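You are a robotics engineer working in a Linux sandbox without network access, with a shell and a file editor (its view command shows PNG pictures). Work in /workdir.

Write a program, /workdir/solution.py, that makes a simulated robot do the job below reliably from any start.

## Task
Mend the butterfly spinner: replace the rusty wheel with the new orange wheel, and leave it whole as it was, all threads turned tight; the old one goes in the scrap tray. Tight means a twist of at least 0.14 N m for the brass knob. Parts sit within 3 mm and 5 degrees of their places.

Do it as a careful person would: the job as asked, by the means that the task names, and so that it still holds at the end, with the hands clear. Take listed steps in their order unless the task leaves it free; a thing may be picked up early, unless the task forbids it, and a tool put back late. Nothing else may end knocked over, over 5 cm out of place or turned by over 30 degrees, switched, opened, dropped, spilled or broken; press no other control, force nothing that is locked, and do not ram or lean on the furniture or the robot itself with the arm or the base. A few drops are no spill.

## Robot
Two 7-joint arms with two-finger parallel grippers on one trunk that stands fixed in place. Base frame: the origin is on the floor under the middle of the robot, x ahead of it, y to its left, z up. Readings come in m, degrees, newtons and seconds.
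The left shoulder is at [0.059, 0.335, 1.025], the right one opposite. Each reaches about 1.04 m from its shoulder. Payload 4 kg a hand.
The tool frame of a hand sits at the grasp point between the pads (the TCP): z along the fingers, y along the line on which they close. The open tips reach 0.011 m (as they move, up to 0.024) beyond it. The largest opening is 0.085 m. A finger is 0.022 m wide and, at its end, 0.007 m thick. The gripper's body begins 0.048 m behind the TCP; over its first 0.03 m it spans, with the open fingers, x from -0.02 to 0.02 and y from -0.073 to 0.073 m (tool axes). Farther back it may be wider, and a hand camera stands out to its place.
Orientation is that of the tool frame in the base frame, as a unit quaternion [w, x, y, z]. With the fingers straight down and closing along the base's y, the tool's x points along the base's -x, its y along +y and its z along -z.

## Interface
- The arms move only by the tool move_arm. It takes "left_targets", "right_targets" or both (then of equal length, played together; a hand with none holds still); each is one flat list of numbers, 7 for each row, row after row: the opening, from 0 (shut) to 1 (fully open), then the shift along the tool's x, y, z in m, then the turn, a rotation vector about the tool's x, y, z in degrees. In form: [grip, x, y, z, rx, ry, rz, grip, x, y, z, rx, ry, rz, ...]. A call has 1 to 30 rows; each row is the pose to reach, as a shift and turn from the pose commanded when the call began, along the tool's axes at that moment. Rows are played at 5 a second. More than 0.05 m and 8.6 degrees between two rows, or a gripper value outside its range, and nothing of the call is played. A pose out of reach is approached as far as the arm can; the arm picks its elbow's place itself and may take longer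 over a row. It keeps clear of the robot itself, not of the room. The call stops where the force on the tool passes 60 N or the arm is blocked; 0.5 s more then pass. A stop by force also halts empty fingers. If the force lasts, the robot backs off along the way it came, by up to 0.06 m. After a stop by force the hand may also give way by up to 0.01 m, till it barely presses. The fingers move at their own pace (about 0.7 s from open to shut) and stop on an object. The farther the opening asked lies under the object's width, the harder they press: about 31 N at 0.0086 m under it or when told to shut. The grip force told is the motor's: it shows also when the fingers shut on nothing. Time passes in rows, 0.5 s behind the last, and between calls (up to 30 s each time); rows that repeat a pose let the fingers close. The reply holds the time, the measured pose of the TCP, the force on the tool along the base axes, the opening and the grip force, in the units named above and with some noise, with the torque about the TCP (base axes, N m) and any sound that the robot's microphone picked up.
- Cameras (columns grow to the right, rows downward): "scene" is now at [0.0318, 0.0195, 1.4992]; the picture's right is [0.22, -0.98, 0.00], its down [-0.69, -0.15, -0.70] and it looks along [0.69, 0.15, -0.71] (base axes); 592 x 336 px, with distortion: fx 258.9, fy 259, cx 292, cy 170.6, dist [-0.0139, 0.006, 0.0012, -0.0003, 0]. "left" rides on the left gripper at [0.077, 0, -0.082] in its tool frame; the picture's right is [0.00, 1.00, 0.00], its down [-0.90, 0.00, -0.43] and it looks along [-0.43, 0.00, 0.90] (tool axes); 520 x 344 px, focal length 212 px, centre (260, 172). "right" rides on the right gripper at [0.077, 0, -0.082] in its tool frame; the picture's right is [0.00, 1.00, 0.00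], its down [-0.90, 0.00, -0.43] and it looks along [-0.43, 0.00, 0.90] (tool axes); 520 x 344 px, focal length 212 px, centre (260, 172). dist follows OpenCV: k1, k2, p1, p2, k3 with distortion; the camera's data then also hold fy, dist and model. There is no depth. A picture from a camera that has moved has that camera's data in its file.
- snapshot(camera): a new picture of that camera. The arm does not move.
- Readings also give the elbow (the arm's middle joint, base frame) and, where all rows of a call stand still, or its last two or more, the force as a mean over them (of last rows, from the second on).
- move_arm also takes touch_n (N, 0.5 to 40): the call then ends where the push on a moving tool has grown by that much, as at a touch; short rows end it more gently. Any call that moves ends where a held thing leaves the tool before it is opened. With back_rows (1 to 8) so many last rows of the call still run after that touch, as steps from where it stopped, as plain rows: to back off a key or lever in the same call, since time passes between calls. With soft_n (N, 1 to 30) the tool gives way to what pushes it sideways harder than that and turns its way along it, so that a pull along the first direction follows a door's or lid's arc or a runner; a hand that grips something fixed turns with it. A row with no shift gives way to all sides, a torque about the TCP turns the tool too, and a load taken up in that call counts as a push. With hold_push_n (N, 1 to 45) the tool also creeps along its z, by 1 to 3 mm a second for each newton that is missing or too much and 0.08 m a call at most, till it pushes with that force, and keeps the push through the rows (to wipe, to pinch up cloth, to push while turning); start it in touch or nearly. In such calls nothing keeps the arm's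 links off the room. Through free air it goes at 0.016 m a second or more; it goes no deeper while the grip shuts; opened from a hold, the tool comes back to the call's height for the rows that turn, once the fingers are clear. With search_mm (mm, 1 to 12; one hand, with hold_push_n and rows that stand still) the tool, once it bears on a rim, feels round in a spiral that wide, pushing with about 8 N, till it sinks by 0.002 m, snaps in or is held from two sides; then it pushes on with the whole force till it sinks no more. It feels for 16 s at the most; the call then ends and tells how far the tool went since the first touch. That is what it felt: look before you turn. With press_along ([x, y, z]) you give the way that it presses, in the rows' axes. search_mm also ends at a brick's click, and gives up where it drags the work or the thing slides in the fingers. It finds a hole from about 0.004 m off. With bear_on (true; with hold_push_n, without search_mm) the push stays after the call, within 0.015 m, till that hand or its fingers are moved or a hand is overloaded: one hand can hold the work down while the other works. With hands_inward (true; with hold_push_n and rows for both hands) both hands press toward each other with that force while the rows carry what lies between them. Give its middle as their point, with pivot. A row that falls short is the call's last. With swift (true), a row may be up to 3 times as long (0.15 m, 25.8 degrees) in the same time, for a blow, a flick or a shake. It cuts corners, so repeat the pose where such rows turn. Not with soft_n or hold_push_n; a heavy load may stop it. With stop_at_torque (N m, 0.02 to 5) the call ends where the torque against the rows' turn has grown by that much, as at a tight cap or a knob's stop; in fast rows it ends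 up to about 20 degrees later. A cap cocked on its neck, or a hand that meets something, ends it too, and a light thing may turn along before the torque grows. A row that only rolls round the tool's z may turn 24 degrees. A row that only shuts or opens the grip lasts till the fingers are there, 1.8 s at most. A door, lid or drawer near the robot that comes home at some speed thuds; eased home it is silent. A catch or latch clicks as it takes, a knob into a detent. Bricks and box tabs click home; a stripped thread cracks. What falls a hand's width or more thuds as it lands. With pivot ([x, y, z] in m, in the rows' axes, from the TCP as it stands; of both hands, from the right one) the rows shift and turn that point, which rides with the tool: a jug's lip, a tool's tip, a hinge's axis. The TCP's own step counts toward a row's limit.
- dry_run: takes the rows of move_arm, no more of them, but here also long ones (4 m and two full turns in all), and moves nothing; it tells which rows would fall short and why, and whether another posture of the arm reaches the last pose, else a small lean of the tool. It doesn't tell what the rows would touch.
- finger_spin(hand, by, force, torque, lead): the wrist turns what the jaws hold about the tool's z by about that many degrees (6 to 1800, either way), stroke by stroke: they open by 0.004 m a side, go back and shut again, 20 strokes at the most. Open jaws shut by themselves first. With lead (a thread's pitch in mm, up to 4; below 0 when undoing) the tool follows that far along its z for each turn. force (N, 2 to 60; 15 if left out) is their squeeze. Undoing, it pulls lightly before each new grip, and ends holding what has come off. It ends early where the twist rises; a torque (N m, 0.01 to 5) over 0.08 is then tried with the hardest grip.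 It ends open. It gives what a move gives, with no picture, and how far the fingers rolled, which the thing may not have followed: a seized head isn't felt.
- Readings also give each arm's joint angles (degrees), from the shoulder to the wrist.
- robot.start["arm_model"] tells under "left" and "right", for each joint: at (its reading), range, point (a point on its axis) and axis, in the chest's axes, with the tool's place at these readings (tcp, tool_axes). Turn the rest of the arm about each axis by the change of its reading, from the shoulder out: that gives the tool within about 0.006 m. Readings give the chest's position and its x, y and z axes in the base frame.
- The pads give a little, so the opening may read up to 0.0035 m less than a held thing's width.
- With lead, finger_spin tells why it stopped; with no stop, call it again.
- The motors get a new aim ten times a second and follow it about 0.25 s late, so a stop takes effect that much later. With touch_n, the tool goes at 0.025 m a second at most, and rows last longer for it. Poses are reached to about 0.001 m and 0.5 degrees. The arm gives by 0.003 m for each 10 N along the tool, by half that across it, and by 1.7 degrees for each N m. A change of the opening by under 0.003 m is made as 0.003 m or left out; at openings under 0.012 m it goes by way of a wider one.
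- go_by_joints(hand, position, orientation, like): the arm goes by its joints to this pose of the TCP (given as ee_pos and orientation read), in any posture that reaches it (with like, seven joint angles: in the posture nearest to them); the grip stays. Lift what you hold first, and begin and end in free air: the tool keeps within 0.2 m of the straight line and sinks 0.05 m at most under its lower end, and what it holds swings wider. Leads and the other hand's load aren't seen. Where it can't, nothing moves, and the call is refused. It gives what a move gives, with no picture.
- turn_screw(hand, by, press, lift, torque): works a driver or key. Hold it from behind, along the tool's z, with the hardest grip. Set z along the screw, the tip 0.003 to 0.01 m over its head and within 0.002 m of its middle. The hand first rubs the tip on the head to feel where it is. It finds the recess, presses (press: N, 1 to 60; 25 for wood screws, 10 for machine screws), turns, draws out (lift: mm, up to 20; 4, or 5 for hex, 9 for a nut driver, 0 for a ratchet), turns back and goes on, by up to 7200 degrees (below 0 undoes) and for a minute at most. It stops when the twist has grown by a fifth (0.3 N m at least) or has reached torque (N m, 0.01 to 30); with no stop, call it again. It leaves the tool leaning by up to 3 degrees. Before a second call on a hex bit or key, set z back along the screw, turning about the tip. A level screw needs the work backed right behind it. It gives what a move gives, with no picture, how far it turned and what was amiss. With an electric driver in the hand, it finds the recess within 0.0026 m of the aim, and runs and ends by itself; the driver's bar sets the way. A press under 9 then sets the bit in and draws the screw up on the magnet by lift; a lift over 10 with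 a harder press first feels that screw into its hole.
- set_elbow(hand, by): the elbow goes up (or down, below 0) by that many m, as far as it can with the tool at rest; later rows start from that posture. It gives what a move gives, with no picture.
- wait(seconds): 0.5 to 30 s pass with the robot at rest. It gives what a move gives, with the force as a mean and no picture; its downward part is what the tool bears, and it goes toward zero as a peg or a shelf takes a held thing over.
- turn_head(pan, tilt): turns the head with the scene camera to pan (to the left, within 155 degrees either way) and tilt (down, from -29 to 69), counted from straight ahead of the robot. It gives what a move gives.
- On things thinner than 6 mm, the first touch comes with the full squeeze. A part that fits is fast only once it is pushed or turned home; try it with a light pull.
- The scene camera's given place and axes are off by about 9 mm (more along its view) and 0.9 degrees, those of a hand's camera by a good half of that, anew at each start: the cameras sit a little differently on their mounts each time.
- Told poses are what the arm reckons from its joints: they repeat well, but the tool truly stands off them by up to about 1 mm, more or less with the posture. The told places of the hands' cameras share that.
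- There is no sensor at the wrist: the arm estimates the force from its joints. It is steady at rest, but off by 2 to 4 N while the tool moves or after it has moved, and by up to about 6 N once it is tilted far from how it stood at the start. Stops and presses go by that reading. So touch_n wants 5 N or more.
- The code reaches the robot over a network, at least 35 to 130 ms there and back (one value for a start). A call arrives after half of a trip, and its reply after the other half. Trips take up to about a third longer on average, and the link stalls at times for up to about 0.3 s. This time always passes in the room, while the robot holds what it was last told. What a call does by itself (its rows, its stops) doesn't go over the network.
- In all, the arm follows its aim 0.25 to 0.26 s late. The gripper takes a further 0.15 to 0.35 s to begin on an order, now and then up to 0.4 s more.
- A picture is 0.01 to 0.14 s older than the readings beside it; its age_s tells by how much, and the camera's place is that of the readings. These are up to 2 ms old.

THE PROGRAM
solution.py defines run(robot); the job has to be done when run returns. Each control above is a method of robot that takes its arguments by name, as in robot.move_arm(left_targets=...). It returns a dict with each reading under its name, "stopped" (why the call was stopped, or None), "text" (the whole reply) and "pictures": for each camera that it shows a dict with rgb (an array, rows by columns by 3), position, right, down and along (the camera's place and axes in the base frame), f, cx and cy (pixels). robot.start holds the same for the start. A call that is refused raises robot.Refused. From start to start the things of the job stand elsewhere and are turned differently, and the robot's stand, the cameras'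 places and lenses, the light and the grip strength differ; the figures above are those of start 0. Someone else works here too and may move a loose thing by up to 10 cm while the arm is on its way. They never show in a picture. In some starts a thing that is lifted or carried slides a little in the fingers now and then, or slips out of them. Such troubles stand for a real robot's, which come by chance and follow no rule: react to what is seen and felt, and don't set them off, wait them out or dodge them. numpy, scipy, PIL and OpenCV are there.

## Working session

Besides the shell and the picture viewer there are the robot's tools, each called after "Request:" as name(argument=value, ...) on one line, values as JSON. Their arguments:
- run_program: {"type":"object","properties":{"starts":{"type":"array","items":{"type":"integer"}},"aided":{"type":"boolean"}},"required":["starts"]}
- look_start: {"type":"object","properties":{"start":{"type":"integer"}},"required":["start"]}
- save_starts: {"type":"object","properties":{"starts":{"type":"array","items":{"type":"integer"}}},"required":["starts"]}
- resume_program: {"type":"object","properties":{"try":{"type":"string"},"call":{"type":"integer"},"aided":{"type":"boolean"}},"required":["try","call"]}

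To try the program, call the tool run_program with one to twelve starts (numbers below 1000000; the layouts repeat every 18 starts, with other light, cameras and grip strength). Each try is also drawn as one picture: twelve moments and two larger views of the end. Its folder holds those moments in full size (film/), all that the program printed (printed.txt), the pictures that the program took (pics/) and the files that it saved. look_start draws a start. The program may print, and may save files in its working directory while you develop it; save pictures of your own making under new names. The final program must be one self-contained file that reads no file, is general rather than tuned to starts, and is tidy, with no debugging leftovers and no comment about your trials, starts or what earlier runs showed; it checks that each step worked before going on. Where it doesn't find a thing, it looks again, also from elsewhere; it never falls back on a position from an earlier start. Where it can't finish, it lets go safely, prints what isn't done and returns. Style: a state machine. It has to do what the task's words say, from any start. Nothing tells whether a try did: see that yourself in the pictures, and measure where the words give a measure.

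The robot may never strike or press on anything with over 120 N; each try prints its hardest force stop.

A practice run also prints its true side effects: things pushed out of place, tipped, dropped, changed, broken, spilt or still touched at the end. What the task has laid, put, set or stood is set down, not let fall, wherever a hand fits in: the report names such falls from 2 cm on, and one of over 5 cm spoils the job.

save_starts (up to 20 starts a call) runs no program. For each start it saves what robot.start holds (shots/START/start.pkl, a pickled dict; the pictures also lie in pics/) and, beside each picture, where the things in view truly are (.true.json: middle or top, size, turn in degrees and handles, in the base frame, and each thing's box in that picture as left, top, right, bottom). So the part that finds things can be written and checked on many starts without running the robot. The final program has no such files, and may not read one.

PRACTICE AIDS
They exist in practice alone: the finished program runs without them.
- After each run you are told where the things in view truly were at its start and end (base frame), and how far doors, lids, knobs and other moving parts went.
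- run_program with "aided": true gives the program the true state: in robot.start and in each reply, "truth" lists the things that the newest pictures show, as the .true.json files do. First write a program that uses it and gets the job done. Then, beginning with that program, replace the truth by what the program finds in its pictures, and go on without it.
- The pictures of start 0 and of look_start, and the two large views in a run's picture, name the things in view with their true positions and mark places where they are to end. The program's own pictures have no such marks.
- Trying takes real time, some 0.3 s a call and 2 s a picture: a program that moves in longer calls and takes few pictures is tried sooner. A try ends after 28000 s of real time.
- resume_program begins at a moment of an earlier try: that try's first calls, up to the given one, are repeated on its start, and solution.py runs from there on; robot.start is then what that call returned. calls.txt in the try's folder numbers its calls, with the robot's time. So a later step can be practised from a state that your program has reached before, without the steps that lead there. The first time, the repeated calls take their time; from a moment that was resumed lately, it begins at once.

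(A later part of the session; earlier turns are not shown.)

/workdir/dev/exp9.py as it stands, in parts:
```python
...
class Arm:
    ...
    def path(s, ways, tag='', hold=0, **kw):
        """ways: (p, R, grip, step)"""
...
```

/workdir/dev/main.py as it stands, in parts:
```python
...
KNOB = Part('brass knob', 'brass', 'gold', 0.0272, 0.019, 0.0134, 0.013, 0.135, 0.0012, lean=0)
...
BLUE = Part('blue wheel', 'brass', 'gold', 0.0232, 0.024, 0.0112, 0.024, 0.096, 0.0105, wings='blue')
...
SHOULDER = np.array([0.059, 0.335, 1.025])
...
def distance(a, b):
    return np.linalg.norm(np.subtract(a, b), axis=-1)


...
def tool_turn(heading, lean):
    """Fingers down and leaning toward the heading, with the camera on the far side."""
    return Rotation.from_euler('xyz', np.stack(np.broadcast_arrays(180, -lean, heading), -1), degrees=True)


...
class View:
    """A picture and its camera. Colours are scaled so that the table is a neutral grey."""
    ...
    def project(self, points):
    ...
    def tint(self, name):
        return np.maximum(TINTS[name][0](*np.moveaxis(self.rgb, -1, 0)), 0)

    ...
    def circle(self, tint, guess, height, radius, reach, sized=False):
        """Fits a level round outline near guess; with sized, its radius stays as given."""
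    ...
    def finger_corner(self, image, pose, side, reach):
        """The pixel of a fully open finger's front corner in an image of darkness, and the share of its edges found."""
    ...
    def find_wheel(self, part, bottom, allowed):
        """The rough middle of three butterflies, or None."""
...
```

Request:
run_program(starts=[30006,30007,30008,30009,30010,30011,30012,30013,30014,30015,30016,30017])

```text
start 30006: the program ran to its end; ended at 509 s after 231 calls; force stops 0; side effects: none; picture: runs/026_start30006/film.png
truly, at the start (base frame, m): cast iron spinner foot middle [0.715, 0.194, 0.812], turned -73.0 degrees; new orange wheel middle [0.693, 0.443, 0.756], turned 109.0 degrees; green bead middle [0.715, 0.194, 0.826], turned -73.0 degrees; blue wheel middle [0.729, 0.19, 0.85], turned -13.0 degrees; red bead middle [0.715, 0.194, 0.867], turned -73.0 degrees; brass knob middle [0.715, 0.194, 0.892], turned -73.0 degrees; rusty wheel middle [0.718, 0.178, 0.807], turned -73.0 degrees; spinner scrap top [0.748, -0.08, 0.744], turned -90.0 degrees
truly, at the end (base frame, m): cast iron spinner foot middle [0.715, 0.194, 0.812], turned -73.0 degrees; new orange wheel middle [0.728, 0.203, 0.808], turned 46.0 degrees; green bead middle [0.715, 0.195, 0.826], turned -74.0 degrees; blue wheel middle [0.729, 0.19, 0.85], turned -13.0 degrees; red bead middle [0.715, 0.194, 0.867], turned -74.0 degrees; brass knob middle [0.715, 0.194, 0.892], turned 124.0 degrees; rusty wheel middle [0.753, -0.1, 0.759], turned -92.0 degrees; spinner scrap top [0.748, -0.08, 0.744], turned -90.0 degrees
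The spinner is mended.

start 30007: the program ran to its end; ended at 508 s after 231 calls; force stops 0; side effects: none; picture: runs/026_start30007/film.png
truly, at the start (base frame, m): cast iron spinner foot middle [0.705, 0.117, 0.812], turned -95.0 degrees; new orange wheel middle [0.741, 0.471, 0.756], turned 85.0 degrees; green bead middle [0.705, 0.117, 0.826], turned -95.0 degrees; blue wheel middle [0.717, 0.107, 0.85], turned -35.0 degrees; red bead middle [0.705, 0.117, 0.867], turned -95.0 degrees; brass knob middle [0.705, 0.117, 0.892], turned -95.0 degrees; rusty wheel middle [0.702, 0.1, 0.807], turned -95.0 degrees; spinner scrap top [0.698, -0.18, 0.744], turned -90.0 degrees
truly, at the end (base frame, m): cast iron spinner foot middle [0.705, 0.117, 0.812], turned -95.0 degrees; new orange wheel middle [0.721, 0.12, 0.808], turned 25.0 degrees; green bead middle [0.705, 0.117, 0.826], turned -95.0 degrees; blue wheel middle [0.716, 0.107, 0.85], turned -35.0 degrees; red bead middle [0.705, 0.117, 0.867], turned -95.0 degrees; brass knob middle [0.705, 0.117, 0.892], turned 117.0 degrees; rusty wheel middle [0.694, -0.199, 0.759], turned -114.0 degrees; spinner scrap top [0.698, -0.18, 0.744], turned -90.0 degrees
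The spinner is mended.

start 30008: the program ran to its end; ended at 504 s after 219 calls; force stops 0; side effects: none; picture: runs/026_start30008/film.png
truly, at the start (base frame, m): cast iron spinner foot middle [0.655, 0.022, 0.812], turned -113.0 degrees; new orange wheel middle [0.709, 0.28, 0.756], turned 18.0 degrees; green bead middle [0.655, 0.022, 0.826], turned -113.0 degrees; blue wheel middle [0.663, 0.01, 0.85], turned -53.0 degrees; brass knob middle [0.655, 0.022, 0.892], turned -113.0 degrees; rusty wheel middle [0.647, 0.008, 0.807], turned -113.0 degrees; spinner scrap top [0.698, -0.28, 0.744], turned -90.0 degrees
truly, at the end (base frame, m): cast iron spinner foot middle [0.655, 0.023, 0.812], turned -113.0 degrees; new orange wheel middle [0.67, 0.021, 0.808], turned 7.0 degrees; green bead middle [0.655, 0.023, 0.826], turned -113.0 degrees; blue wheel middle [0.663, 0.01, 0.85], turned -54.0 degrees; red bead middle [0.655, 0.022, 0.867], turned -114.0 degrees; brass knob middle [0.655, 0.023, 0.892], turned 95.0 degrees; rusty wheel middle [0.692, -0.296, 0.759], turned -130.0 degrees; spinner scrap top [0.698, -0.28, 0.744], turned -90.0 degrees
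The spinner is mended.

start 30009: the program ran to its end; ended at 487 s after 210 calls; force stops 0; side effects: none; picture: runs/026_start30009/film.png
truly, at the start (base frame, m): cast iron spinner foot middle [0.671, 0.069, 0.812], turned -113.0 degrees; new orange wheel middle [0.785, 0.304, 0.756], turned -60.0 degrees; green bead middle [0.671, 0.069, 0.826], turned -113.0 degrees; blue wheel middle [0.678, 0.056, 0.85], turned -53.0 degrees; red bead middle [0.671, 0.069, 0.867], turned -113.0 degrees; brass knob middle [0.671, 0.069, 0.892], turned -113.0 degrees; rusty wheel middle [0.662, 0.054, 0.807], turned -113.0 degrees; spinner scrap top [0.748, -0.18, 0.744], turned -90.0 degrees
truly, at the end (base frame, m): cast iron spinner foot middle [0.671, 0.069, 0.812], turned -114.0 degrees; new orange wheel middle [0.662, 0.057, 0.808], turned -114.0 degrees; green bead middle [0.671, 0.069, 0.826], turned -117.0 degrees; blue wheel middle [0.679, 0.057, 0.85], turned -53.0 degrees; red bead middle [0.671, 0.069, 0.867], turned -117.0 degrees; brass knob middle [0.671, 0.069, 0.892], turned 71.0 degrees; rusty wheel middle [0.738, -0.194, 0.759], turned -135.0 degrees; spinner scrap top [0.748, -0.18, 0.744], turned -90.0 degrees
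The spinner is mended.

start 30010: the program ran to its end; ended at 510 s after 221 calls; force stops 0; side effects: none; picture: runs/026_start30010/film.png
truly, at the start (base frame, m): cast iron spinner foot middle [0.665, -0.006, 0.812], turned -111.0 degrees; new orange wheel middle [0.629, 0.188, 0.756], turned 88.0 degrees; green bead middle [0.665, -0.006, 0.826], turned -111.0 degrees; blue wheel middle [0.673, -0.019, 0.85], turned -51.0 degrees; red bead middle [0.665, -0.006, 0.867], turned -111.0 degrees; brass knob middle [0.665, -0.006, 0.892], turned -111.0 degrees; rusty wheel middle [0.657, -0.021, 0.807], turned -111.0 degrees; spinner scrap top [0.698, -0.28, 0.744], turned -90.0 degrees
truly, at the end (base frame, m): cast iron spinner foot middle [0.665, -0.006, 0.812], turned -111.0 degrees; new orange wheel middle [0.658, 0.007, 0.808], turned 129.0 degrees; green bead middle [0.665, -0.006, 0.826], turned -112.0 degrees; blue wheel middle [0.674, -0.018, 0.85], turned -51.0 degrees; red bead middle [0.665, -0.006, 0.867], turned -111.0 degrees; brass knob middle [0.665, -0.006, 0.892], turned 113.0 degrees; rusty wheel middle [0.7, -0.298, 0.759], turned -125.0 degrees; spinner scrap top [0.698, -0.28, 0.744], turned -90.0 degrees
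The spinner is mended.

start 30011: the program ran to its end; ended at 753 s after 389 calls; force stops 0; side effects: none; picture: runs/026_start30011/film.png
truly, at the start (base frame, m): cast iron spinner foot middle [0.674, 0.078, 0.812], turned -78.0 degrees; new orange wheel middle [0.719, 0.288, 0.756], turned 108.0 degrees; green bead middle [0.674, 0.078, 0.826], turned -78.0 degrees; blue wheel middle [0.688, 0.072, 0.85], turned -18.0 degrees; red bead middle [0.674, 0.078, 0.867], turned -78.0 degrees; brass knob middle [0.674, 0.078, 0.892], turned -78.0 degrees; rusty wheel middle [0.676, 0.061, 0.807], turned -78.0 degrees; spinner scrap top [0.698, -0.23, 0.744], turned -90.0 degrees
truly, at the end (base frame, m): cast iron spinner foot middle [0.674, 0.078, 0.812], turned -79.0 degrees; new orange wheel middle [0.688, 0.085, 0.808], turned 39.0 degrees; green bead middle [0.674, 0.078, 0.826], turned -82.0 degrees; blue wheel middle [0.688, 0.072, 0.85], turned -18.0 degrees; red bead middle [0.674, 0.078, 0.867], turned -81.0 degrees; brass knob middle [0.674, 0.078, 0.892], turned -85.0 degrees; rusty wheel middle [0.699, -0.25, 0.759], turned -102.0 degrees; spinner scrap top [0.698, -0.23, 0.744], turned -90.0 degrees
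GAUGE: the spinner could not be measured
PARK: the brass knob slipped out of the fingers
RESCUE: the fingers met something on the way to the brass knob
RESCUE: the fingers met something on the way to the brass knob
FETCH: the brass knob lies on its side
FETCH: the brass knob lies on its side
The spinner is mended.

start 30012: the program ran to its end; ended at 519 s after 247 calls; force stops 0; side effects: none; picture: runs/026_start30012/film.png
truly, at the start (base frame, m): cast iron spinner foot middle [0.643, 0.146, 0.812], turned -138.0 degrees; new orange wheel middle [0.676, 0.445, 0.756], turned 153.0 degrees; green bead middle [0.643, 0.146, 0.826], turned -138.0 degrees; blue wheel middle [0.645, 0.131, 0.85], turned -78.0 degrees; red bead middle [0.643, 0.146, 0.867], turned -138.0 degrees; brass knob middle [0.643, 0.146, 0.892], turned -138.0 degrees; rusty wheel middle [0.63, 0.136, 0.807], turned -138.0 degrees; spinner scrap top [0.698, -0.18, 0.744], turned -90.0 degrees; scrap tray middle [0.698, -0.18, 0.752], turned -90.0 degrees
truly, at the end (base frame, m): cast iron spinner foot middle [0.643, 0.146, 0.812], turned -138.0 degrees; new orange wheel middle [0.643, 0.16, 0.808], turned 103.0 degrees; green bead middle [0.643, 0.146, 0.826], turned -138.0 degrees; blue wheel middle [0.645, 0.131, 0.85], turned -77.0 degrees; red bead middle [0.643, 0.145, 0.867], turned -140.0 degrees; brass knob middle [0.643, 0.146, 0.892], turned 45.0 degrees; rusty wheel middle [0.686, -0.187, 0.759], turned -159.0 degrees; spinner scrap top [0.698, -0.18, 0.744], turned -90.0 degrees
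The spinner is mended.

start 30013: the program ran to its end; ended at 521 s after 218 calls; force stops 0; side effects: none; picture: runs/026_start30013/film.png
truly, at the start (base frame, m): cast iron spinner foot middle [0.602, 0.015, 0.812], turned -83.0 degrees; new orange wheel middle [0.757, 0.238, 0.756], turned 122.0 degrees; green bead middle [0.602, 0.015, 0.826], turned -83.0 degrees; blue wheel middle [0.615, 0.008, 0.85], turned -23.0 degrees; brass knob middle [0.602, 0.015, 0.892], turned -83.0 degrees; rusty wheel middle [0.602, -0.002, 0.807], turned -83.0 degrees; spinner scrap top [0.698, -0.23, 0.744], turned -90.0 degrees
truly, at the end (base frame, m): cast iron spinner foot middle [0.602, 0.015, 0.812], turned -83.0 degrees; new orange wheel middle [0.59, 0.024, 0.808], turned 157.0 degrees; green bead middle [0.602, 0.015, 0.826], turned -91.0 degrees; blue wheel middle [0.616, 0.008, 0.85], turned -24.0 degrees; red bead middle [0.602, 0.015, 0.867], turned -89.0 degrees; brass knob middle [0.602, 0.015, 0.892], turned 126.0 degrees; rusty wheel middle [0.7, -0.249, 0.759], turned -100.0 degrees; spinner scrap top [0.698, -0.23, 0.744], turned -90.0 degrees
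The spinner is mended.

start 30014: the program ran to its end; ended at 549 s after 258 calls; force stops 0; side effects: none; picture: runs/026_start30014/film.png
truly, at the start (base frame, m): cast iron spinner foot middle [0.603, 0.138, 0.812], turned -91.0 degrees; new orange wheel middle [0.685, 0.434, 0.756], turned -95.0 degrees; green bead middle [0.603, 0.138, 0.826], turned -91.0 degrees; blue wheel middle [0.615, 0.129, 0.85], turned -31.0 degrees; red bead middle [0.603, 0.138, 0.867], turned -91.0 degrees; brass knob middle [0.603, 0.138, 0.892], turned -91.0 degrees; rusty wheel middle [0.601, 0.121, 0.807], turned -91.0 degrees; spinner scrap top [0.698, -0.23, 0.744], turned -90.0 degrees
truly, at the end (base frame, m): cast iron spinner foot middle [0.603, 0.138, 0.812], turned -91.0 degrees; new orange wheel middle [0.599, 0.123, 0.808], turned -92.0 degrees; green bead middle [0.603, 0.138, 0.826], turned -83.0 degrees; blue wheel middle [0.614, 0.128, 0.85], turned -32.0 degrees; red bead middle [0.603, 0.138, 0.867], turned -87.0 degrees; brass knob middle [0.603, 0.138, 0.892], turned 99.0 degrees; rusty wheel middle [0.698, -0.246, 0.759], turned -106.0 degrees; spinner scrap top [0.698, -0.23, 0.744], turned -90.0 degrees
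FETCH: the green bead does not stand where it was seen
FETCH: the green bead is hard to get at
The spinner is mended.

start 30015: the program ran to its end; ended at 635 s after 312 calls; force stops 0; side effects: none; picture: runs/026_start30015/film.png
truly, at the start (base frame, m): cast iron spinner foot middle [0.604, 0.149, 0.812], turned -85.0 degrees; new orange wheel middle [0.743, 0.343, 0.756], turned 107.0 degrees; green bead middle [0.604, 0.149, 0.826], turned -85.0 degrees; blue wheel middle [0.617, 0.142, 0.85], turned -25.0 degrees; red bead middle [0.604, 0.149, 0.867], turned -85.0 degrees; brass knob middle [0.604, 0.149, 0.892], turned -85.0 degrees; rusty wheel middle [0.604, 0.132, 0.807], turned -85.0 degrees; spinner scrap top [0.698, -0.18, 0.744], turned -90.0 degrees
truly, at the end (base frame, m): cast iron spinner foot middle [0.604, 0.149, 0.812], turned -85.0 degrees; new orange wheel middle [0.619, 0.155, 0.808], turned 34.0 degrees; green bead middle [0.605, 0.149, 0.826], turned -83.0 degrees; blue wheel middle [0.618, 0.142, 0.85], turned -25.0 degrees; red bead middle [0.605, 0.149, 0.867], turned -78.0 degrees; brass knob middle [0.604, 0.149, 0.892], turned 76.0 degrees; rusty wheel middle [0.694, -0.198, 0.759], turned -108.0 degrees; spinner scrap top [0.698, -0.18, 0.744], turned -90.0 degrees
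PARK: the brass knob slipped out of the fingers
SCREW: the brass knob slipped out of the fingers
The spinner is mended.

start 30016: the program ran to its end; ended at 491 s after 211 calls; force stops 0; side effects: none; picture: runs/026_start30016/film.png
truly, at the start (base frame, m): cast iron spinner foot middle [0.633, 0.065, 0.812], turned -123.0 degrees; new orange wheel middle [0.726, 0.296, 0.756], turned -10.0 degrees; green bead middle [0.633, 0.065, 0.826], turned -123.0 degrees; blue wheel middle [0.638, 0.051, 0.85], turned -63.0 degrees; red bead middle [0.633, 0.065, 0.867], turned -123.0 degrees; brass knob middle [0.633, 0.065, 0.892], turned -123.0 degrees; rusty wheel middle [0.622, 0.052, 0.807], turned -123.0 degrees; spinner scrap top [0.698, -0.18, 0.744], turned -90.0 degrees
truly, at the end (base frame, m): cast iron spinner foot middle [0.633, 0.065, 0.812], turned -123.0 degrees; new orange wheel middle [0.647, 0.06, 0.808], turned -3.0 degrees; green bead middle [0.633, 0.065, 0.826], turned -124.0 degrees; blue wheel middle [0.638, 0.051, 0.85], turned -62.0 degrees; red bead middle [0.633, 0.065, 0.867], turned -123.0 degrees; brass knob middle [0.633, 0.065, 0.892], turned 66.0 degrees; rusty wheel middle [0.69, -0.197, 0.759], turned -134.0 degrees; spinner scrap top [0.698, -0.18, 0.744], turned -90.0 degrees
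The spinner is mended.

start 30017: the program ran to its end; ended at 476 s after 209 calls; force stops 0; side effects: none; picture: runs/026_start30017/film.png
truly, at the start (base frame, m): cast iron spinner foot middle [0.678, 0.149, 0.812], turned -128.0 degrees; new orange wheel middle [0.847, 0.491, 0.756], turned 140.0 degrees; green bead middle [0.678, 0.149, 0.826], turned -128.0 degrees; blue wheel middle [0.682, 0.135, 0.85], turned -68.0 degrees; brass knob middle [0.678, 0.149, 0.892], turned -128.0 degrees; rusty wheel middle [0.666, 0.137, 0.807], turned -128.0 degrees; spinner scrap top [0.748, -0.13, 0.744], turned -90.0 degrees
truly, at the end (base frame, m): cast iron spinner foot middle [0.678, 0.149, 0.812], turned -128.0 degrees; new orange wheel middle [0.676, 0.164, 0.808], turned 112.0 degrees; green bead middle [0.678, 0.149, 0.826], turned -128.0 degrees; blue wheel middle [0.683, 0.135, 0.85], turned -68.0 degrees; red bead middle [0.678, 0.149, 0.867], turned -128.0 degrees; brass knob middle [0.678, 0.149, 0.892], turned 75.0 degrees; rusty wheel middle [0.736, -0.14, 0.759], turned -163.0 degrees; spinner scrap top [0.748, -0.13, 0.744], turned -90.0 degrees
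The spinner is mended.
```

View /workdir/runs/026_start30011/film.png

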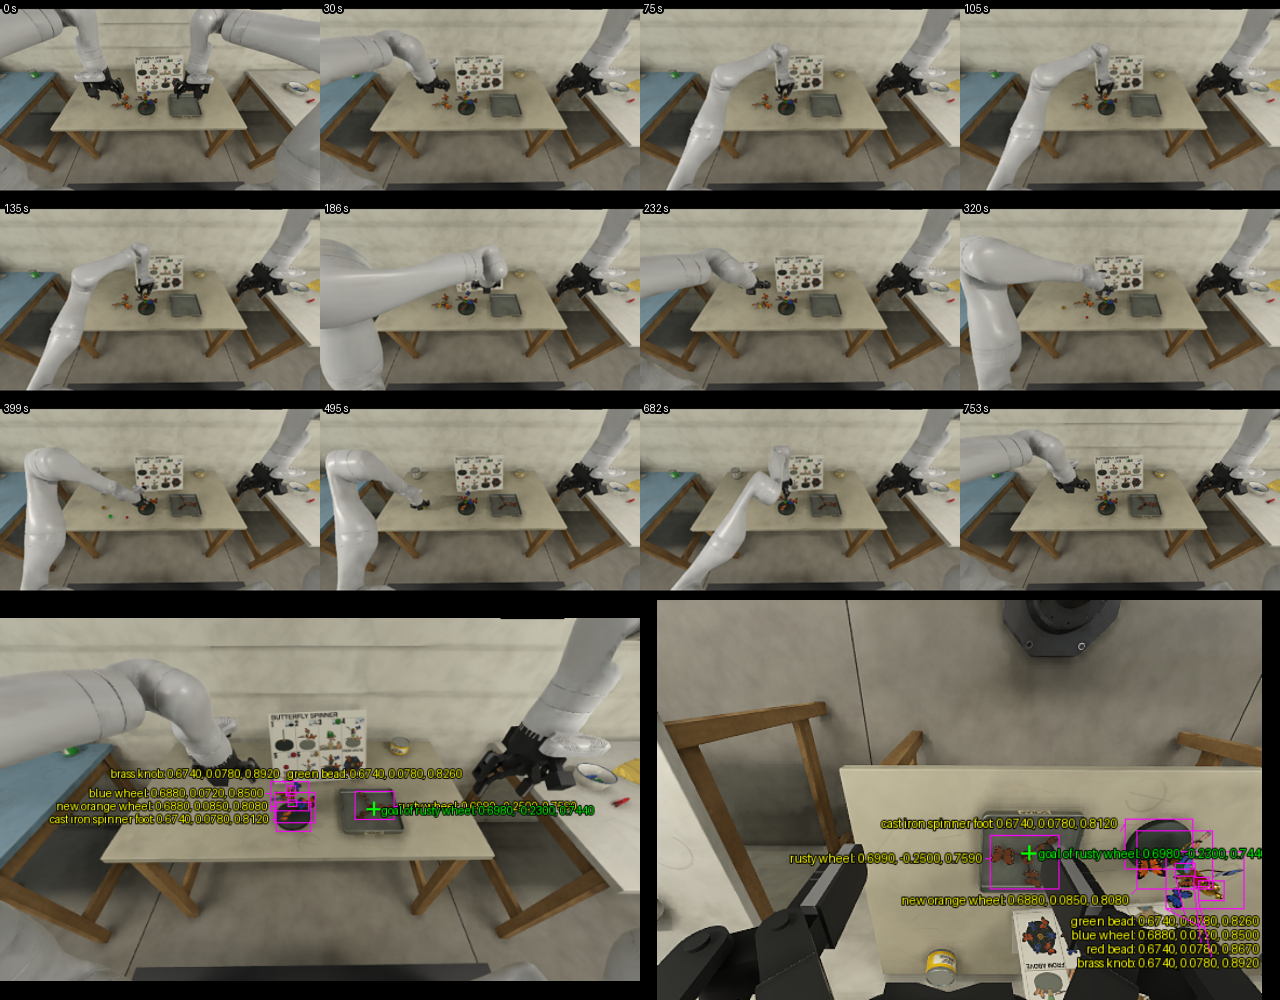

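```bash
cd /workdir; ls runs/026_start30011; cat runs/026_start30011/printed.txt; tail -50 runs/026_start30011/calls.txt | cut -c1-260; echo; tail -25 runs/026_start30015/calls.txt | cut -c1-260
```

```text
calls.txt
film
film.png
pics
printed.txt
solution.py
GAUGE: the spinner could not be measured
PARK: the brass knob slipped out of the fingers
RESCUE: the fingers met something on the way to the brass knob
RESCUE: the fingers met something on the way to the brass knob
FETCH: the brass knob lies on its side
FETCH: the brass knob lies on its side
The spinner is mended.
340 571.8 s move_arm
341 571.9 s snapshot
342 575.7 s move_arm
343 577.3 s move_arm
344 580.5 s move_arm
345 582.3 s move_arm
346 584.7 s move_arm
347 588.7 s move_arm
348 591.2 s move_arm
349 592.4 s move_arm
350 593.4 s move_arm
351 595.6 s move_arm
352 595.7 s snapshot
353 597.3 s move_arm
354 597.4 s snapshot
355 599.8 s move_arm
356 599.8 s snapshot
357 602.0 s move_arm
358 602.1 s snapshot
359 604.6 s move_arm
360 606.4 s move_arm
361 608.0 s move_arm
362 611.2 s move_arm
363 611.2 s snapshot
364 614.4 s move_arm
365 616.3 s move_arm
366 617.3 s move_arm
367 622.7 s move_arm
368 624.3 s move_arm
369 625.9 s move_arm
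370 627.5 s move_arm
371 633.1 s move_arm
372 639.2 s move_arm
373 645.1 s move_arm
374 651.3 s move_arm
375 657.3 s move_arm
376 664.2 s move_arm
377 670.1 s move_arm
378 676.1 s move_arm
379 682.0 s move_arm
380 688.2 s move_arm
381 691.9 s move_arm
382 732.7 s finger_spin
383 744.7 s finger_spin
384 746.3 s move_arm
385 747.2 s move_arm
386 749.1 s move_arm
387 749.2 s snapshot
388 750.9 s move_arm
389 752.7 s go_by_joints

288 502.6 s move_arm
289 503.4 s move_arm
290 508.2 s move_arm
291 509.8 s move_arm
292 511.4 s move_arm
293 512.9 s move_arm
294 517.7 s move_arm
295 523.1 s move_arm
296 528.5 s move_arm
297 533.9 s move_arm
298 539.4 s move_arm
299 544.8 s move_arm
300 550.2 s move_arm
301 555.9 s move_arm
302 561.5 s move_arm
303 569.1 s move_arm
304 572.4 s move_arm
305 612.9 s finger_spin
306 624.6 s finger_spin
307 626.0 s move_arm
308 627.1 s move_arm
309 628.9 s move_arm
310 629.0 s snapshot
311 630.6 s move_arm
312 635.3 s go_by_joints
```

```bash
cd /workdir && ls runs/026_start30011/pics | head -150 | tr '\n' ' '; echo; head -50 runs/026_start30011/calls.txt | tr '\n' ';'; echo; cat runs/026_start30011/pics/$(ls runs/026_start30011/pics | grep json | sed -n 5p); echo; cat dev/t_hist.py; cat dev/t_cal5.py | head -60
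```

```text
000_left.json 000_left.png 000_right.json 000_right.png 000_scene.json 000_scene.png 005_left.json 005_left.png 007_left.json 007_left.png 009_left.json 009_left.png 012_left.json 012_left.png 014_left.json 014_left.png 016_left.json 016_left.png 019_left.json 019_left.png 021_left.json 021_left.png 023_left.json 023_left.png 028_left.json 028_left.png 030_left.json 030_left.png 033_left.json 033_left.png 035_left.json 035_left.png 037_left.json 037_left.png 106_left.json 106_left.png 108_left.json 108_left.png 110_left.json 110_left.png 113_left.json 113_left.png 115_left.json 115_left.png 124_left.json 124_left.png 126_left.json 126_left.png 129_left.json 129_left.png 131_left.json 131_left.png 133_left.json 133_left.png 142_left.json 142_left.png 144_left.json 144_left.png 147_left.json 147_left.png 149_left.json 149_left.png 151_left.json 151_left.png 165_left.json 165_left.png 167_left.json 167_left.png 169_left.json 169_left.png 171_left.json 171_left.png 174_left.json 174_left.png 176_left.json 176_left.png 188_left.json 188_left.png 190_left.json 190_left.png 202_left.json 202_left.png 205_left.json 205_left.png 217_left.json 217_left.png 219_left.json 219_left.png 231_left.json 231_left.png 233_left.json 233_left.png 240_left.json 240_left.png 247_left.json 247_left.png 249_left.json 249_left.png 251_left.json 251_left.png 253_left.json 253_left.png 258_left.json 258_left.png 265_left.json 265_left.png 267_left.json 267_left.png 269_left.json 269_left.png 274_left.json 274_left.png 281_left.json 281_left.png 283_left.json 283_left.png 285_left.json 285_left.png 290_left.json 290_left.png 298_left.json 298_left.png 300_left.json 300_left.png 302_left.json 302_left.png 307_left.json 307_left.png 313_left.json 313_left.png 315_left.json 315_left.png 318_left.json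 318_left.png 323_left.json 323_left.png 325_left.json 325_left.png 327_left.json 327_left.png 329_left.json 329_left.png 331_left.json 331_left.png 343_left.json 343_left.png 345_left.json 345_left.png 347_left.json 347_left.png 
1 3.0 s move_arm;2 13.0 s go_by_joints;3 13.8 s move_arm;4 13.9 s snapshot;5 15.8 s move_arm;6 15.9 s snapshot;7 17.9 s move_arm;8 17.9 s snapshot;9 19.2 s move_arm;10 19.3 s snapshot;11 20.4 s move_arm;12 20.6 s snapshot;13 22.6 s move_arm;14 22.7 s snapshot;15 24.5 s move_arm;16 24.6 s snapshot;17 25.9 s move_arm;18 26.0 s snapshot;19 27.6 s move_arm;20 27.6 s snapshot;21 29.8 s move_arm;22 31.1 s go_by_joints;23 31.9 s move_arm;24 31.9 s snapshot;25 34.0 s move_arm;26 34.1 s snapshot;27 36.6 s move_arm;28 36.7 s snapshot;29 37.9 s move_arm;30 37.9 s snapshot;31 39.6 s move_arm;32 39.7 s snapshot;33 41.6 s move_arm;34 45.4 s move_arm;35 46.7 s move_arm;36 52.2 s move_arm;37 53.2 s move_arm;38 54.1 s move_arm;39 60.4 s move_arm;40 61.8 s move_arm;41 67.2 s move_arm;42 68.1 s move_arm;43 69.1 s move_arm;44 75.2 s move_arm;45 76.4 s move_arm;46 81.8 s move_arm;47 82.8 s move_arm;48 83.8 s move_arm;49 89.9 s move_arm;50 91.3 s move_arm;
{"position": [0.6872, 0.0685, 1.0609], "right": [-0.5696, -0.8219, -0.0082], "down": [-0.8011, 0.5573, -0.2181], "along": [0.1838, -0.1177, -0.9758], "f": 212.0, "cx": 260.0, "cy": 172.0, "age_s": 0.024}
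import sys,json,glob,cv2,numpy as np
sys.path.insert(0,'/workdir/dev'); import main as S
run=sys.argv[1]; rod=np.array(eval(sys.argv[2])); white=None
for f in sorted(glob.glob(f'runs/{run}/pics/*_left.json'))[1:]:
    j=json.load(open(f)); pic={k:(np.array(v) if isinstance(v,list) else v) for k,v in j.items()}; pic['rgb']=cv2.imread(f[:-4]+'png')[:,:,::-1].copy()
    v=S.View(pic,np.zeros(6),0.74,white); white=v.white
    if S.distance(v.position[:2],rod)<0.02 and abs(v.position[2]-1.06)<0.01:
        c=v.foot(rod,0.015)
        if c is None: print(f[-13:-10],'no foot'); continue
        print(f[-13:-10],np.round(c*1000,1),[(p.name[:4],round(float(v.wheel_yaw(p,c,p.seat)),1)) for p in (S.ORANGE,S.BLUE) if v.on_rod(p,c)],[p.name[:3] for p in (S.GREEN,S.RED,S.KNOB) if v.on_rod(p,c)])
    else: print(f[-13:-10],'    .',np.round(v.position,2))
import sys; sys.path.insert(0,'/workdir/dev')
from drops import *
def local(f,*a):
    got={}
    def prof(fr,ev,arg):
        if ev=='return' and fr.f_code is f.__func__.__code__: got.update(fr.f_locals); got['ret']=arg
    sys.setprofile(prof)
    try: f(*a)
    finally: sys.setprofile(None)
    return got
for r in sorted(sum((glob.glob('runs/'+p) for p in sys.argv[1:]),[])):
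    vs=[d for d in pickle.load(open(f'{r}/views.pkl','rb')) if d['state']=='GAUGE'][:6]; dark=[]
    for d in vs:
        V=view(d); dark.append(V.tint('dark'))
        if len(dark)<3: continue
        g=local(V.calibrate,np.min(dark,0),(d['p'],Rotation.from_matrix(d['R'])),d['rod']); x=g['x']
        print(r[5:],d['tag'],'ok' if g['ret'] else 'NO','reach',g['reach'],'fing',[round(s,2) for _,s in g['fingers']],'knob %.2f %.1f foot %.2f'%(g['knob'].seen,g['knob'].radius*1e3,g['foot'].seen),np.round(x[:3]*1e3,1),np.round(np.degrees(x[3:6]),2),np.round(x[6:]*1e3,1))
```

```bash
cd /workdir && cat > dev/t_cal6.py <<'EOF'
import sys,json,glob,cv2,numpy as np
sys.path.insert(0,'/workdir/dev'); import main as S
from scipy.spatial.transform import Rotation
def local(f,*a):
    got={}
    def prof(fr,ev,arg):
        if ev=='return' and fr.f_code is f.__func__.__code__: got.update(fr.f_locals); got['ret']=arg
    sys.setprofile(prof)
    try: f(*a)
    finally: sys.setprofile(None)
    return got
a=np.arctan2(0.43,0.90)
def load(f):
    j=json.load(open(f)); pic={k:(np.array(v) if isinstance(v,list) else v) for k,v in j.items()}; pic['rgb']=cv2.imread(f[:-4]+'png')[:,:,::-1].copy()
    return pic
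j0=None
def pose(pic,Rc):
    R=np.array([pic[k] for k in ('right','down','along')]).T@Rc.T
    R=Rotation.from_matrix(R); return pic['position']-R.apply(S.CAMERA),R
if __name__=='__main__':
  for run in sorted(sum((glob.glob('runs/'+p) for p in sys.argv[1:]),[])):
    fs=sorted(glob.glob(f'{run}/pics/*_left.json'))
    p0=load(fs[0]); Rc=S.tool_turn(180,0).as_matrix().T@np.array([p0[k] for k in ('right','down','along')]).T
    ang=np.arctan2(-Rc[0,2],Rc[2,2]); Rc=np.array([[0,1,0],[-np.cos(ang),0,-np.sin(ang)],[-np.sin(ang),0,np.cos(ang)]]).T
    white=None; dark=[]; rod=None; near=S.distance(S.GRID,S.SHOULDER[:2])<0.95
    for f in fs[1:22]:
        if int(f[-13:-10])>70: break
        pic=load(f); V=S.View(pic,np.zeros(6),0.74,white); white=V.white
        if pic['position'][2]>1.12:
            if dark: dark=[]; rod=None
            if rod is None: rod=V.find_wheel(S.BLUE,S.BLUE.seat,near)
            continue
        dark.append(V.tint('dark'))
        if len(dark)<3: continue
        g=local(V.calibrate,np.min(dark,0),pose(pic,Rc),rod); x=g['x']
        print(run[5:],f[-13:-10],'ok' if g['ret'] else 'NO','reach',g['reach'],'fing',[round(float(s),2) for _,s in g['fingers']],'knob %.2f %.1f foot %.2f'%(g['knob'].seen,g['knob'].radius*1e3,g['foot'].seen),np.round(x[:3]*1e3,1),np.round(np.degrees(x[3:6]),2),np.round(x[6:]*1e3,1),'guess',np.round(rod*1e3))
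        if g['ret']:
            rod=g['ret'][1]
            if S.distance(V.position[:2],rod)<0.012: break
EOF
python3 dev/t_cal6.py '026_*'
```

```text
026_start30006 012 ok reach 3 fing [0.9, 0.9] knob 0.83 13.3 foot 0.52 [ 1.  -2.9  3.7] [ 0.17 -0.58  0.09] [714.8 194.3 740.1] guess [711. 193.]
026_start30007 012 ok reach 3 fing [0.93, 0.97] knob 0.86 13.3 foot 0.51 [-2.8  4.1  6.4] [-0.05  0.43  0.16] [705.1 116.  740.2] guess [714. 115.]
026_start30008 013 ok reach 3 fing [0.93, 0.9] knob 0.90 13.3 foot 0.53 [ 2.2  1.5 -3.7] [-0.08  0.22 -0.19] [656.5  22.2 740.8] guess [657.  28.]
026_start30009 012 ok reach 3 fing [0.9, 0.9] knob 0.84 13.2 foot 0.50 [-0.4  0.8  1. ] [-0.3  -0.33  0.15] [671.1  69.  741. ] guess [675.  67.]
026_start30010 012 ok reach 3 fing [0.93, 0.9] knob 0.86 13.3 foot 0.49 [-5.7  3.6  7.2] [ 0.46  0.25 -0.04] [666.4  -5.5 741.2] guess [672. -14.]
026_start30011 012 NO reach 4 fing [0.37, 0.33] knob 0.00 13.4 foot 0.26 [ -0.1 -58.8  56.9] [-43.86  -0.3    1.11] [588.6 100.4 859.7] guess [687.  70.]
026_start30011 014 NO reach 4 fing [0.5, 0.37] knob 0.00 13.4 foot 0.24 [-27.6 -50.   57. ] [-40.43  12.12  -6.95] [583.2  68.6 849.4] guess [687.  70.]
026_start30011 016 NO reach 4 fing [0.37, 0.43] knob 0.00 13.4 foot 0.18 [-48.8 -28.   62.8] [-32.61  25.79 -13.66] [579.6  86.9 844.1] guess [687.  70.]
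026_start30011 019 NO reach 4 fing [0.4, 0.37] knob 0.00 13.4 foot 0.30 [-16.9 -55.7  57. ] [-42.74   6.99  -3.82] [585.   82.6 857.1] guess [687.  70.]
026_start30011 021 NO reach 4 fing [0.47, 0.23] knob 0.00 13.4 foot 0.24 [56.3  1.5 68.6] [-12.29 -40.12  14.48] [652.4 175.3 832.1] guess [687.  70.]
026_start30011 023 NO reach 4 fing [0.4, 0.5] knob 0.00 13.4 foot 0.30 [ 27.1 -49.4  55.7] [-39.68 -12.7    8.92] [611.2 140.6 850.7] guess [687.  70.]
026_start30011 035 ok reach 3 fing [0.9, 0.9] knob 0.72 13.7 foot 0.56 [-0.9 -0.1 17.5] [-0.18 -0.27  0.75] [675.6  78.3 740.2] guess [687.  70.]
026_start30011 037 ok reach 3 fing [0.9, 0.9] knob 0.81 13.3 foot 0.50 [-1.1 -0.4 17.6] [-0.4  -0.17  0.72] [674.7  78.4 739.9] guess [676.  78.]
026_start30012 012 ok reach 3 fing [0.9, 0.9] knob 0.91 13.3 foot 0.50 [1.9 1.3 9. ] [ 0.23 -0.48  0.14] [643.7 145.2 740.8] guess [648. 142.]
026_start30013 012 ok reach 3 fing [0.9, 0.9] knob 0.83 13.2 foot 0.56 [-2.1 -0.9 -3.1] [0.51 0.46 0.17] [602.3  16.2 740.9] guess [600.  19.]
026_start30014 012 ok reach 3 fing [0.9, 0.9] knob 0.82 13.3 foot 0.53 [-1.9  0.4 -7.6] [-0.05  0.43 -0.02] [604.  136.8 740.3] guess [603. 139.]
026_start30015 012 ok reach 3 fing [0.93, 0.9] knob 0.89 13.3 foot 0.52 [-0.6 -2.2  2.2] [ 0.14 -0.23  0.42] [604.7 148.8 740.8] guess [603. 145.]
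026_start30016 012 ok reach 3 fing [0.9, 0.9] knob 0.88 13.2 foot 0.50 [-2.3 -2.9  6.5] [-0.06 -0.49 -0.15] [633.2  65.  740.6] guess [630.  58.]
026_start30017 013 ok reach 3 fing [0.93, 0.97] knob 0.84 13.3 foot 0.54 [-0.5  4.9 -0.9] [ 0.08 -0.1   0.26] [678.9 149.9 740.8] guess [684. 151.]
```

```bash
cd /workdir && cat > dev/t_cal7.py <<'EOF'
import sys; sys.path.insert(0,'/workdir/dev')
from t_cal6 import *
run='runs/026_start30011'
fs=sorted(glob.glob(f'{run}/pics/*_left.json'))
p0=load(fs[0]); Rc=S.tool_turn(180,0).as_matrix().T@np.array([p0[k] for k in ('right','down','along')]).T
ang=np.arctan2(-Rc[0,2],Rc[2,2]); Rc=np.array([[0,1,0],[-np.cos(ang),0,-np.sin(ang)],[-np.sin(ang),0,np.cos(ang)]]).T
white=S.View(load(fs[1]),np.zeros(6),0.74).white
outs=[]
for nums in ((7,9,12),(30,33,35)):
    Vs=[S.View(load(f'{run}/pics/{n:03d}_left.json'),np.zeros(6),0.74,white) for n in nums]
    D=np.min([v.tint('dark') for v in Vs],0); V=Vs[-1]; ps=pose(V.picture,Rc)
    fingers=[V.finger_corner(D,ps,s,25) for s in (-1,1)]
    knob=V.circle('brass',np.array([0.687,0.070]),S.KNOB.seat+S.KNOB.outline,S.KNOB.radius,0.025)
    feet=[V.circle('dark',knob.middle,S.FOOT_HEIGHT,S.FOOT_RADIUS*s,0.008) for s in (0.96,1,1.04)]
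    print(fingers,knob.middle,knob.radius,knob.seen,[(np.round(f.middle,4),round(f.radius,4),f.seen) for f in feet])
    print(V.project(ps[0]+ps[1].apply(S.OPEN_CORNER*[[1,-1,1],[1,1,1]])))
    im=cv2.resize(V.picture['rgb'][:,:,::-1].copy(),None,fx=2,fy=2)
    d=cv2.resize(np.clip(D*127,0,255).astype(np.uint8),None,fx=2,fy=2); d=cv2.cvtColor(d,cv2.COLOR_GRAY2BGR)
    for I in (im,d):
        for p,_ in fingers: cv2.circle(I,tuple(np.int32(2*p+0.5)),3,(0,0,255),-1)
        for p in knob.pixels: cv2.circle(I,tuple(np.int32(2*p+0.5)),1,(0,255,0),-1)
        for p in max(feet,key=lambda c:c.seen).pixels: cv2.circle(I,tuple(np.int32(2*p+0.5)),1,(255,255,0),-1)
    outs.append(np.hstack([im[100:,150:890],d[100:,150:890]]))
cv2.imwrite('tmp/cal7.png',np.vstack(outs))
EOF
python3 dev/t_cal7.py
```

```text
[(array([169.35617011, 220.33062814]), np.float64(0.6333333333333333)), (array([357.70082506, 217.87099468]), np.float64(0.6666666666666666))] [0.67012574 0.07806148] 0.015045356491803497 0.8 [(array([0.6773, 0.0833]), np.float64(0.0656), np.float64(0.25555555555555554)), (array([0.673 , 0.0785]), np.float64(0.0712), np.float64(0.24444444444444444)), (array([0.6712, 0.0764]), np.float64(0.0736), np.float64(0.5555555555555556))]
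[[179.44995224 211.81686896]
 [339.55004776 211.81686896]]
[(array([169.30770321, 220.2418293 ]), np.float64(0.6666666666666666)), (array([357.78375837, 217.840899  ]), np.float64(0.6666666666666666))] [0.67007229 0.07763721] 0.015138365476271499 0.7444444444444445 [(array([0.6773, 0.0825]), np.float64(0.0658), np.float64(0.25555555555555554)), (array([0.6769, 0.075 ]), np.float64(0.0687), np.float64(0.3111111111111111)), (array([0.6711, 0.076 ]), np.float64(0.0736), np.float64(0.5666666666666667))]
[[179.44995224 211.81686896]
 [339.55004776 211.81686896]]
```

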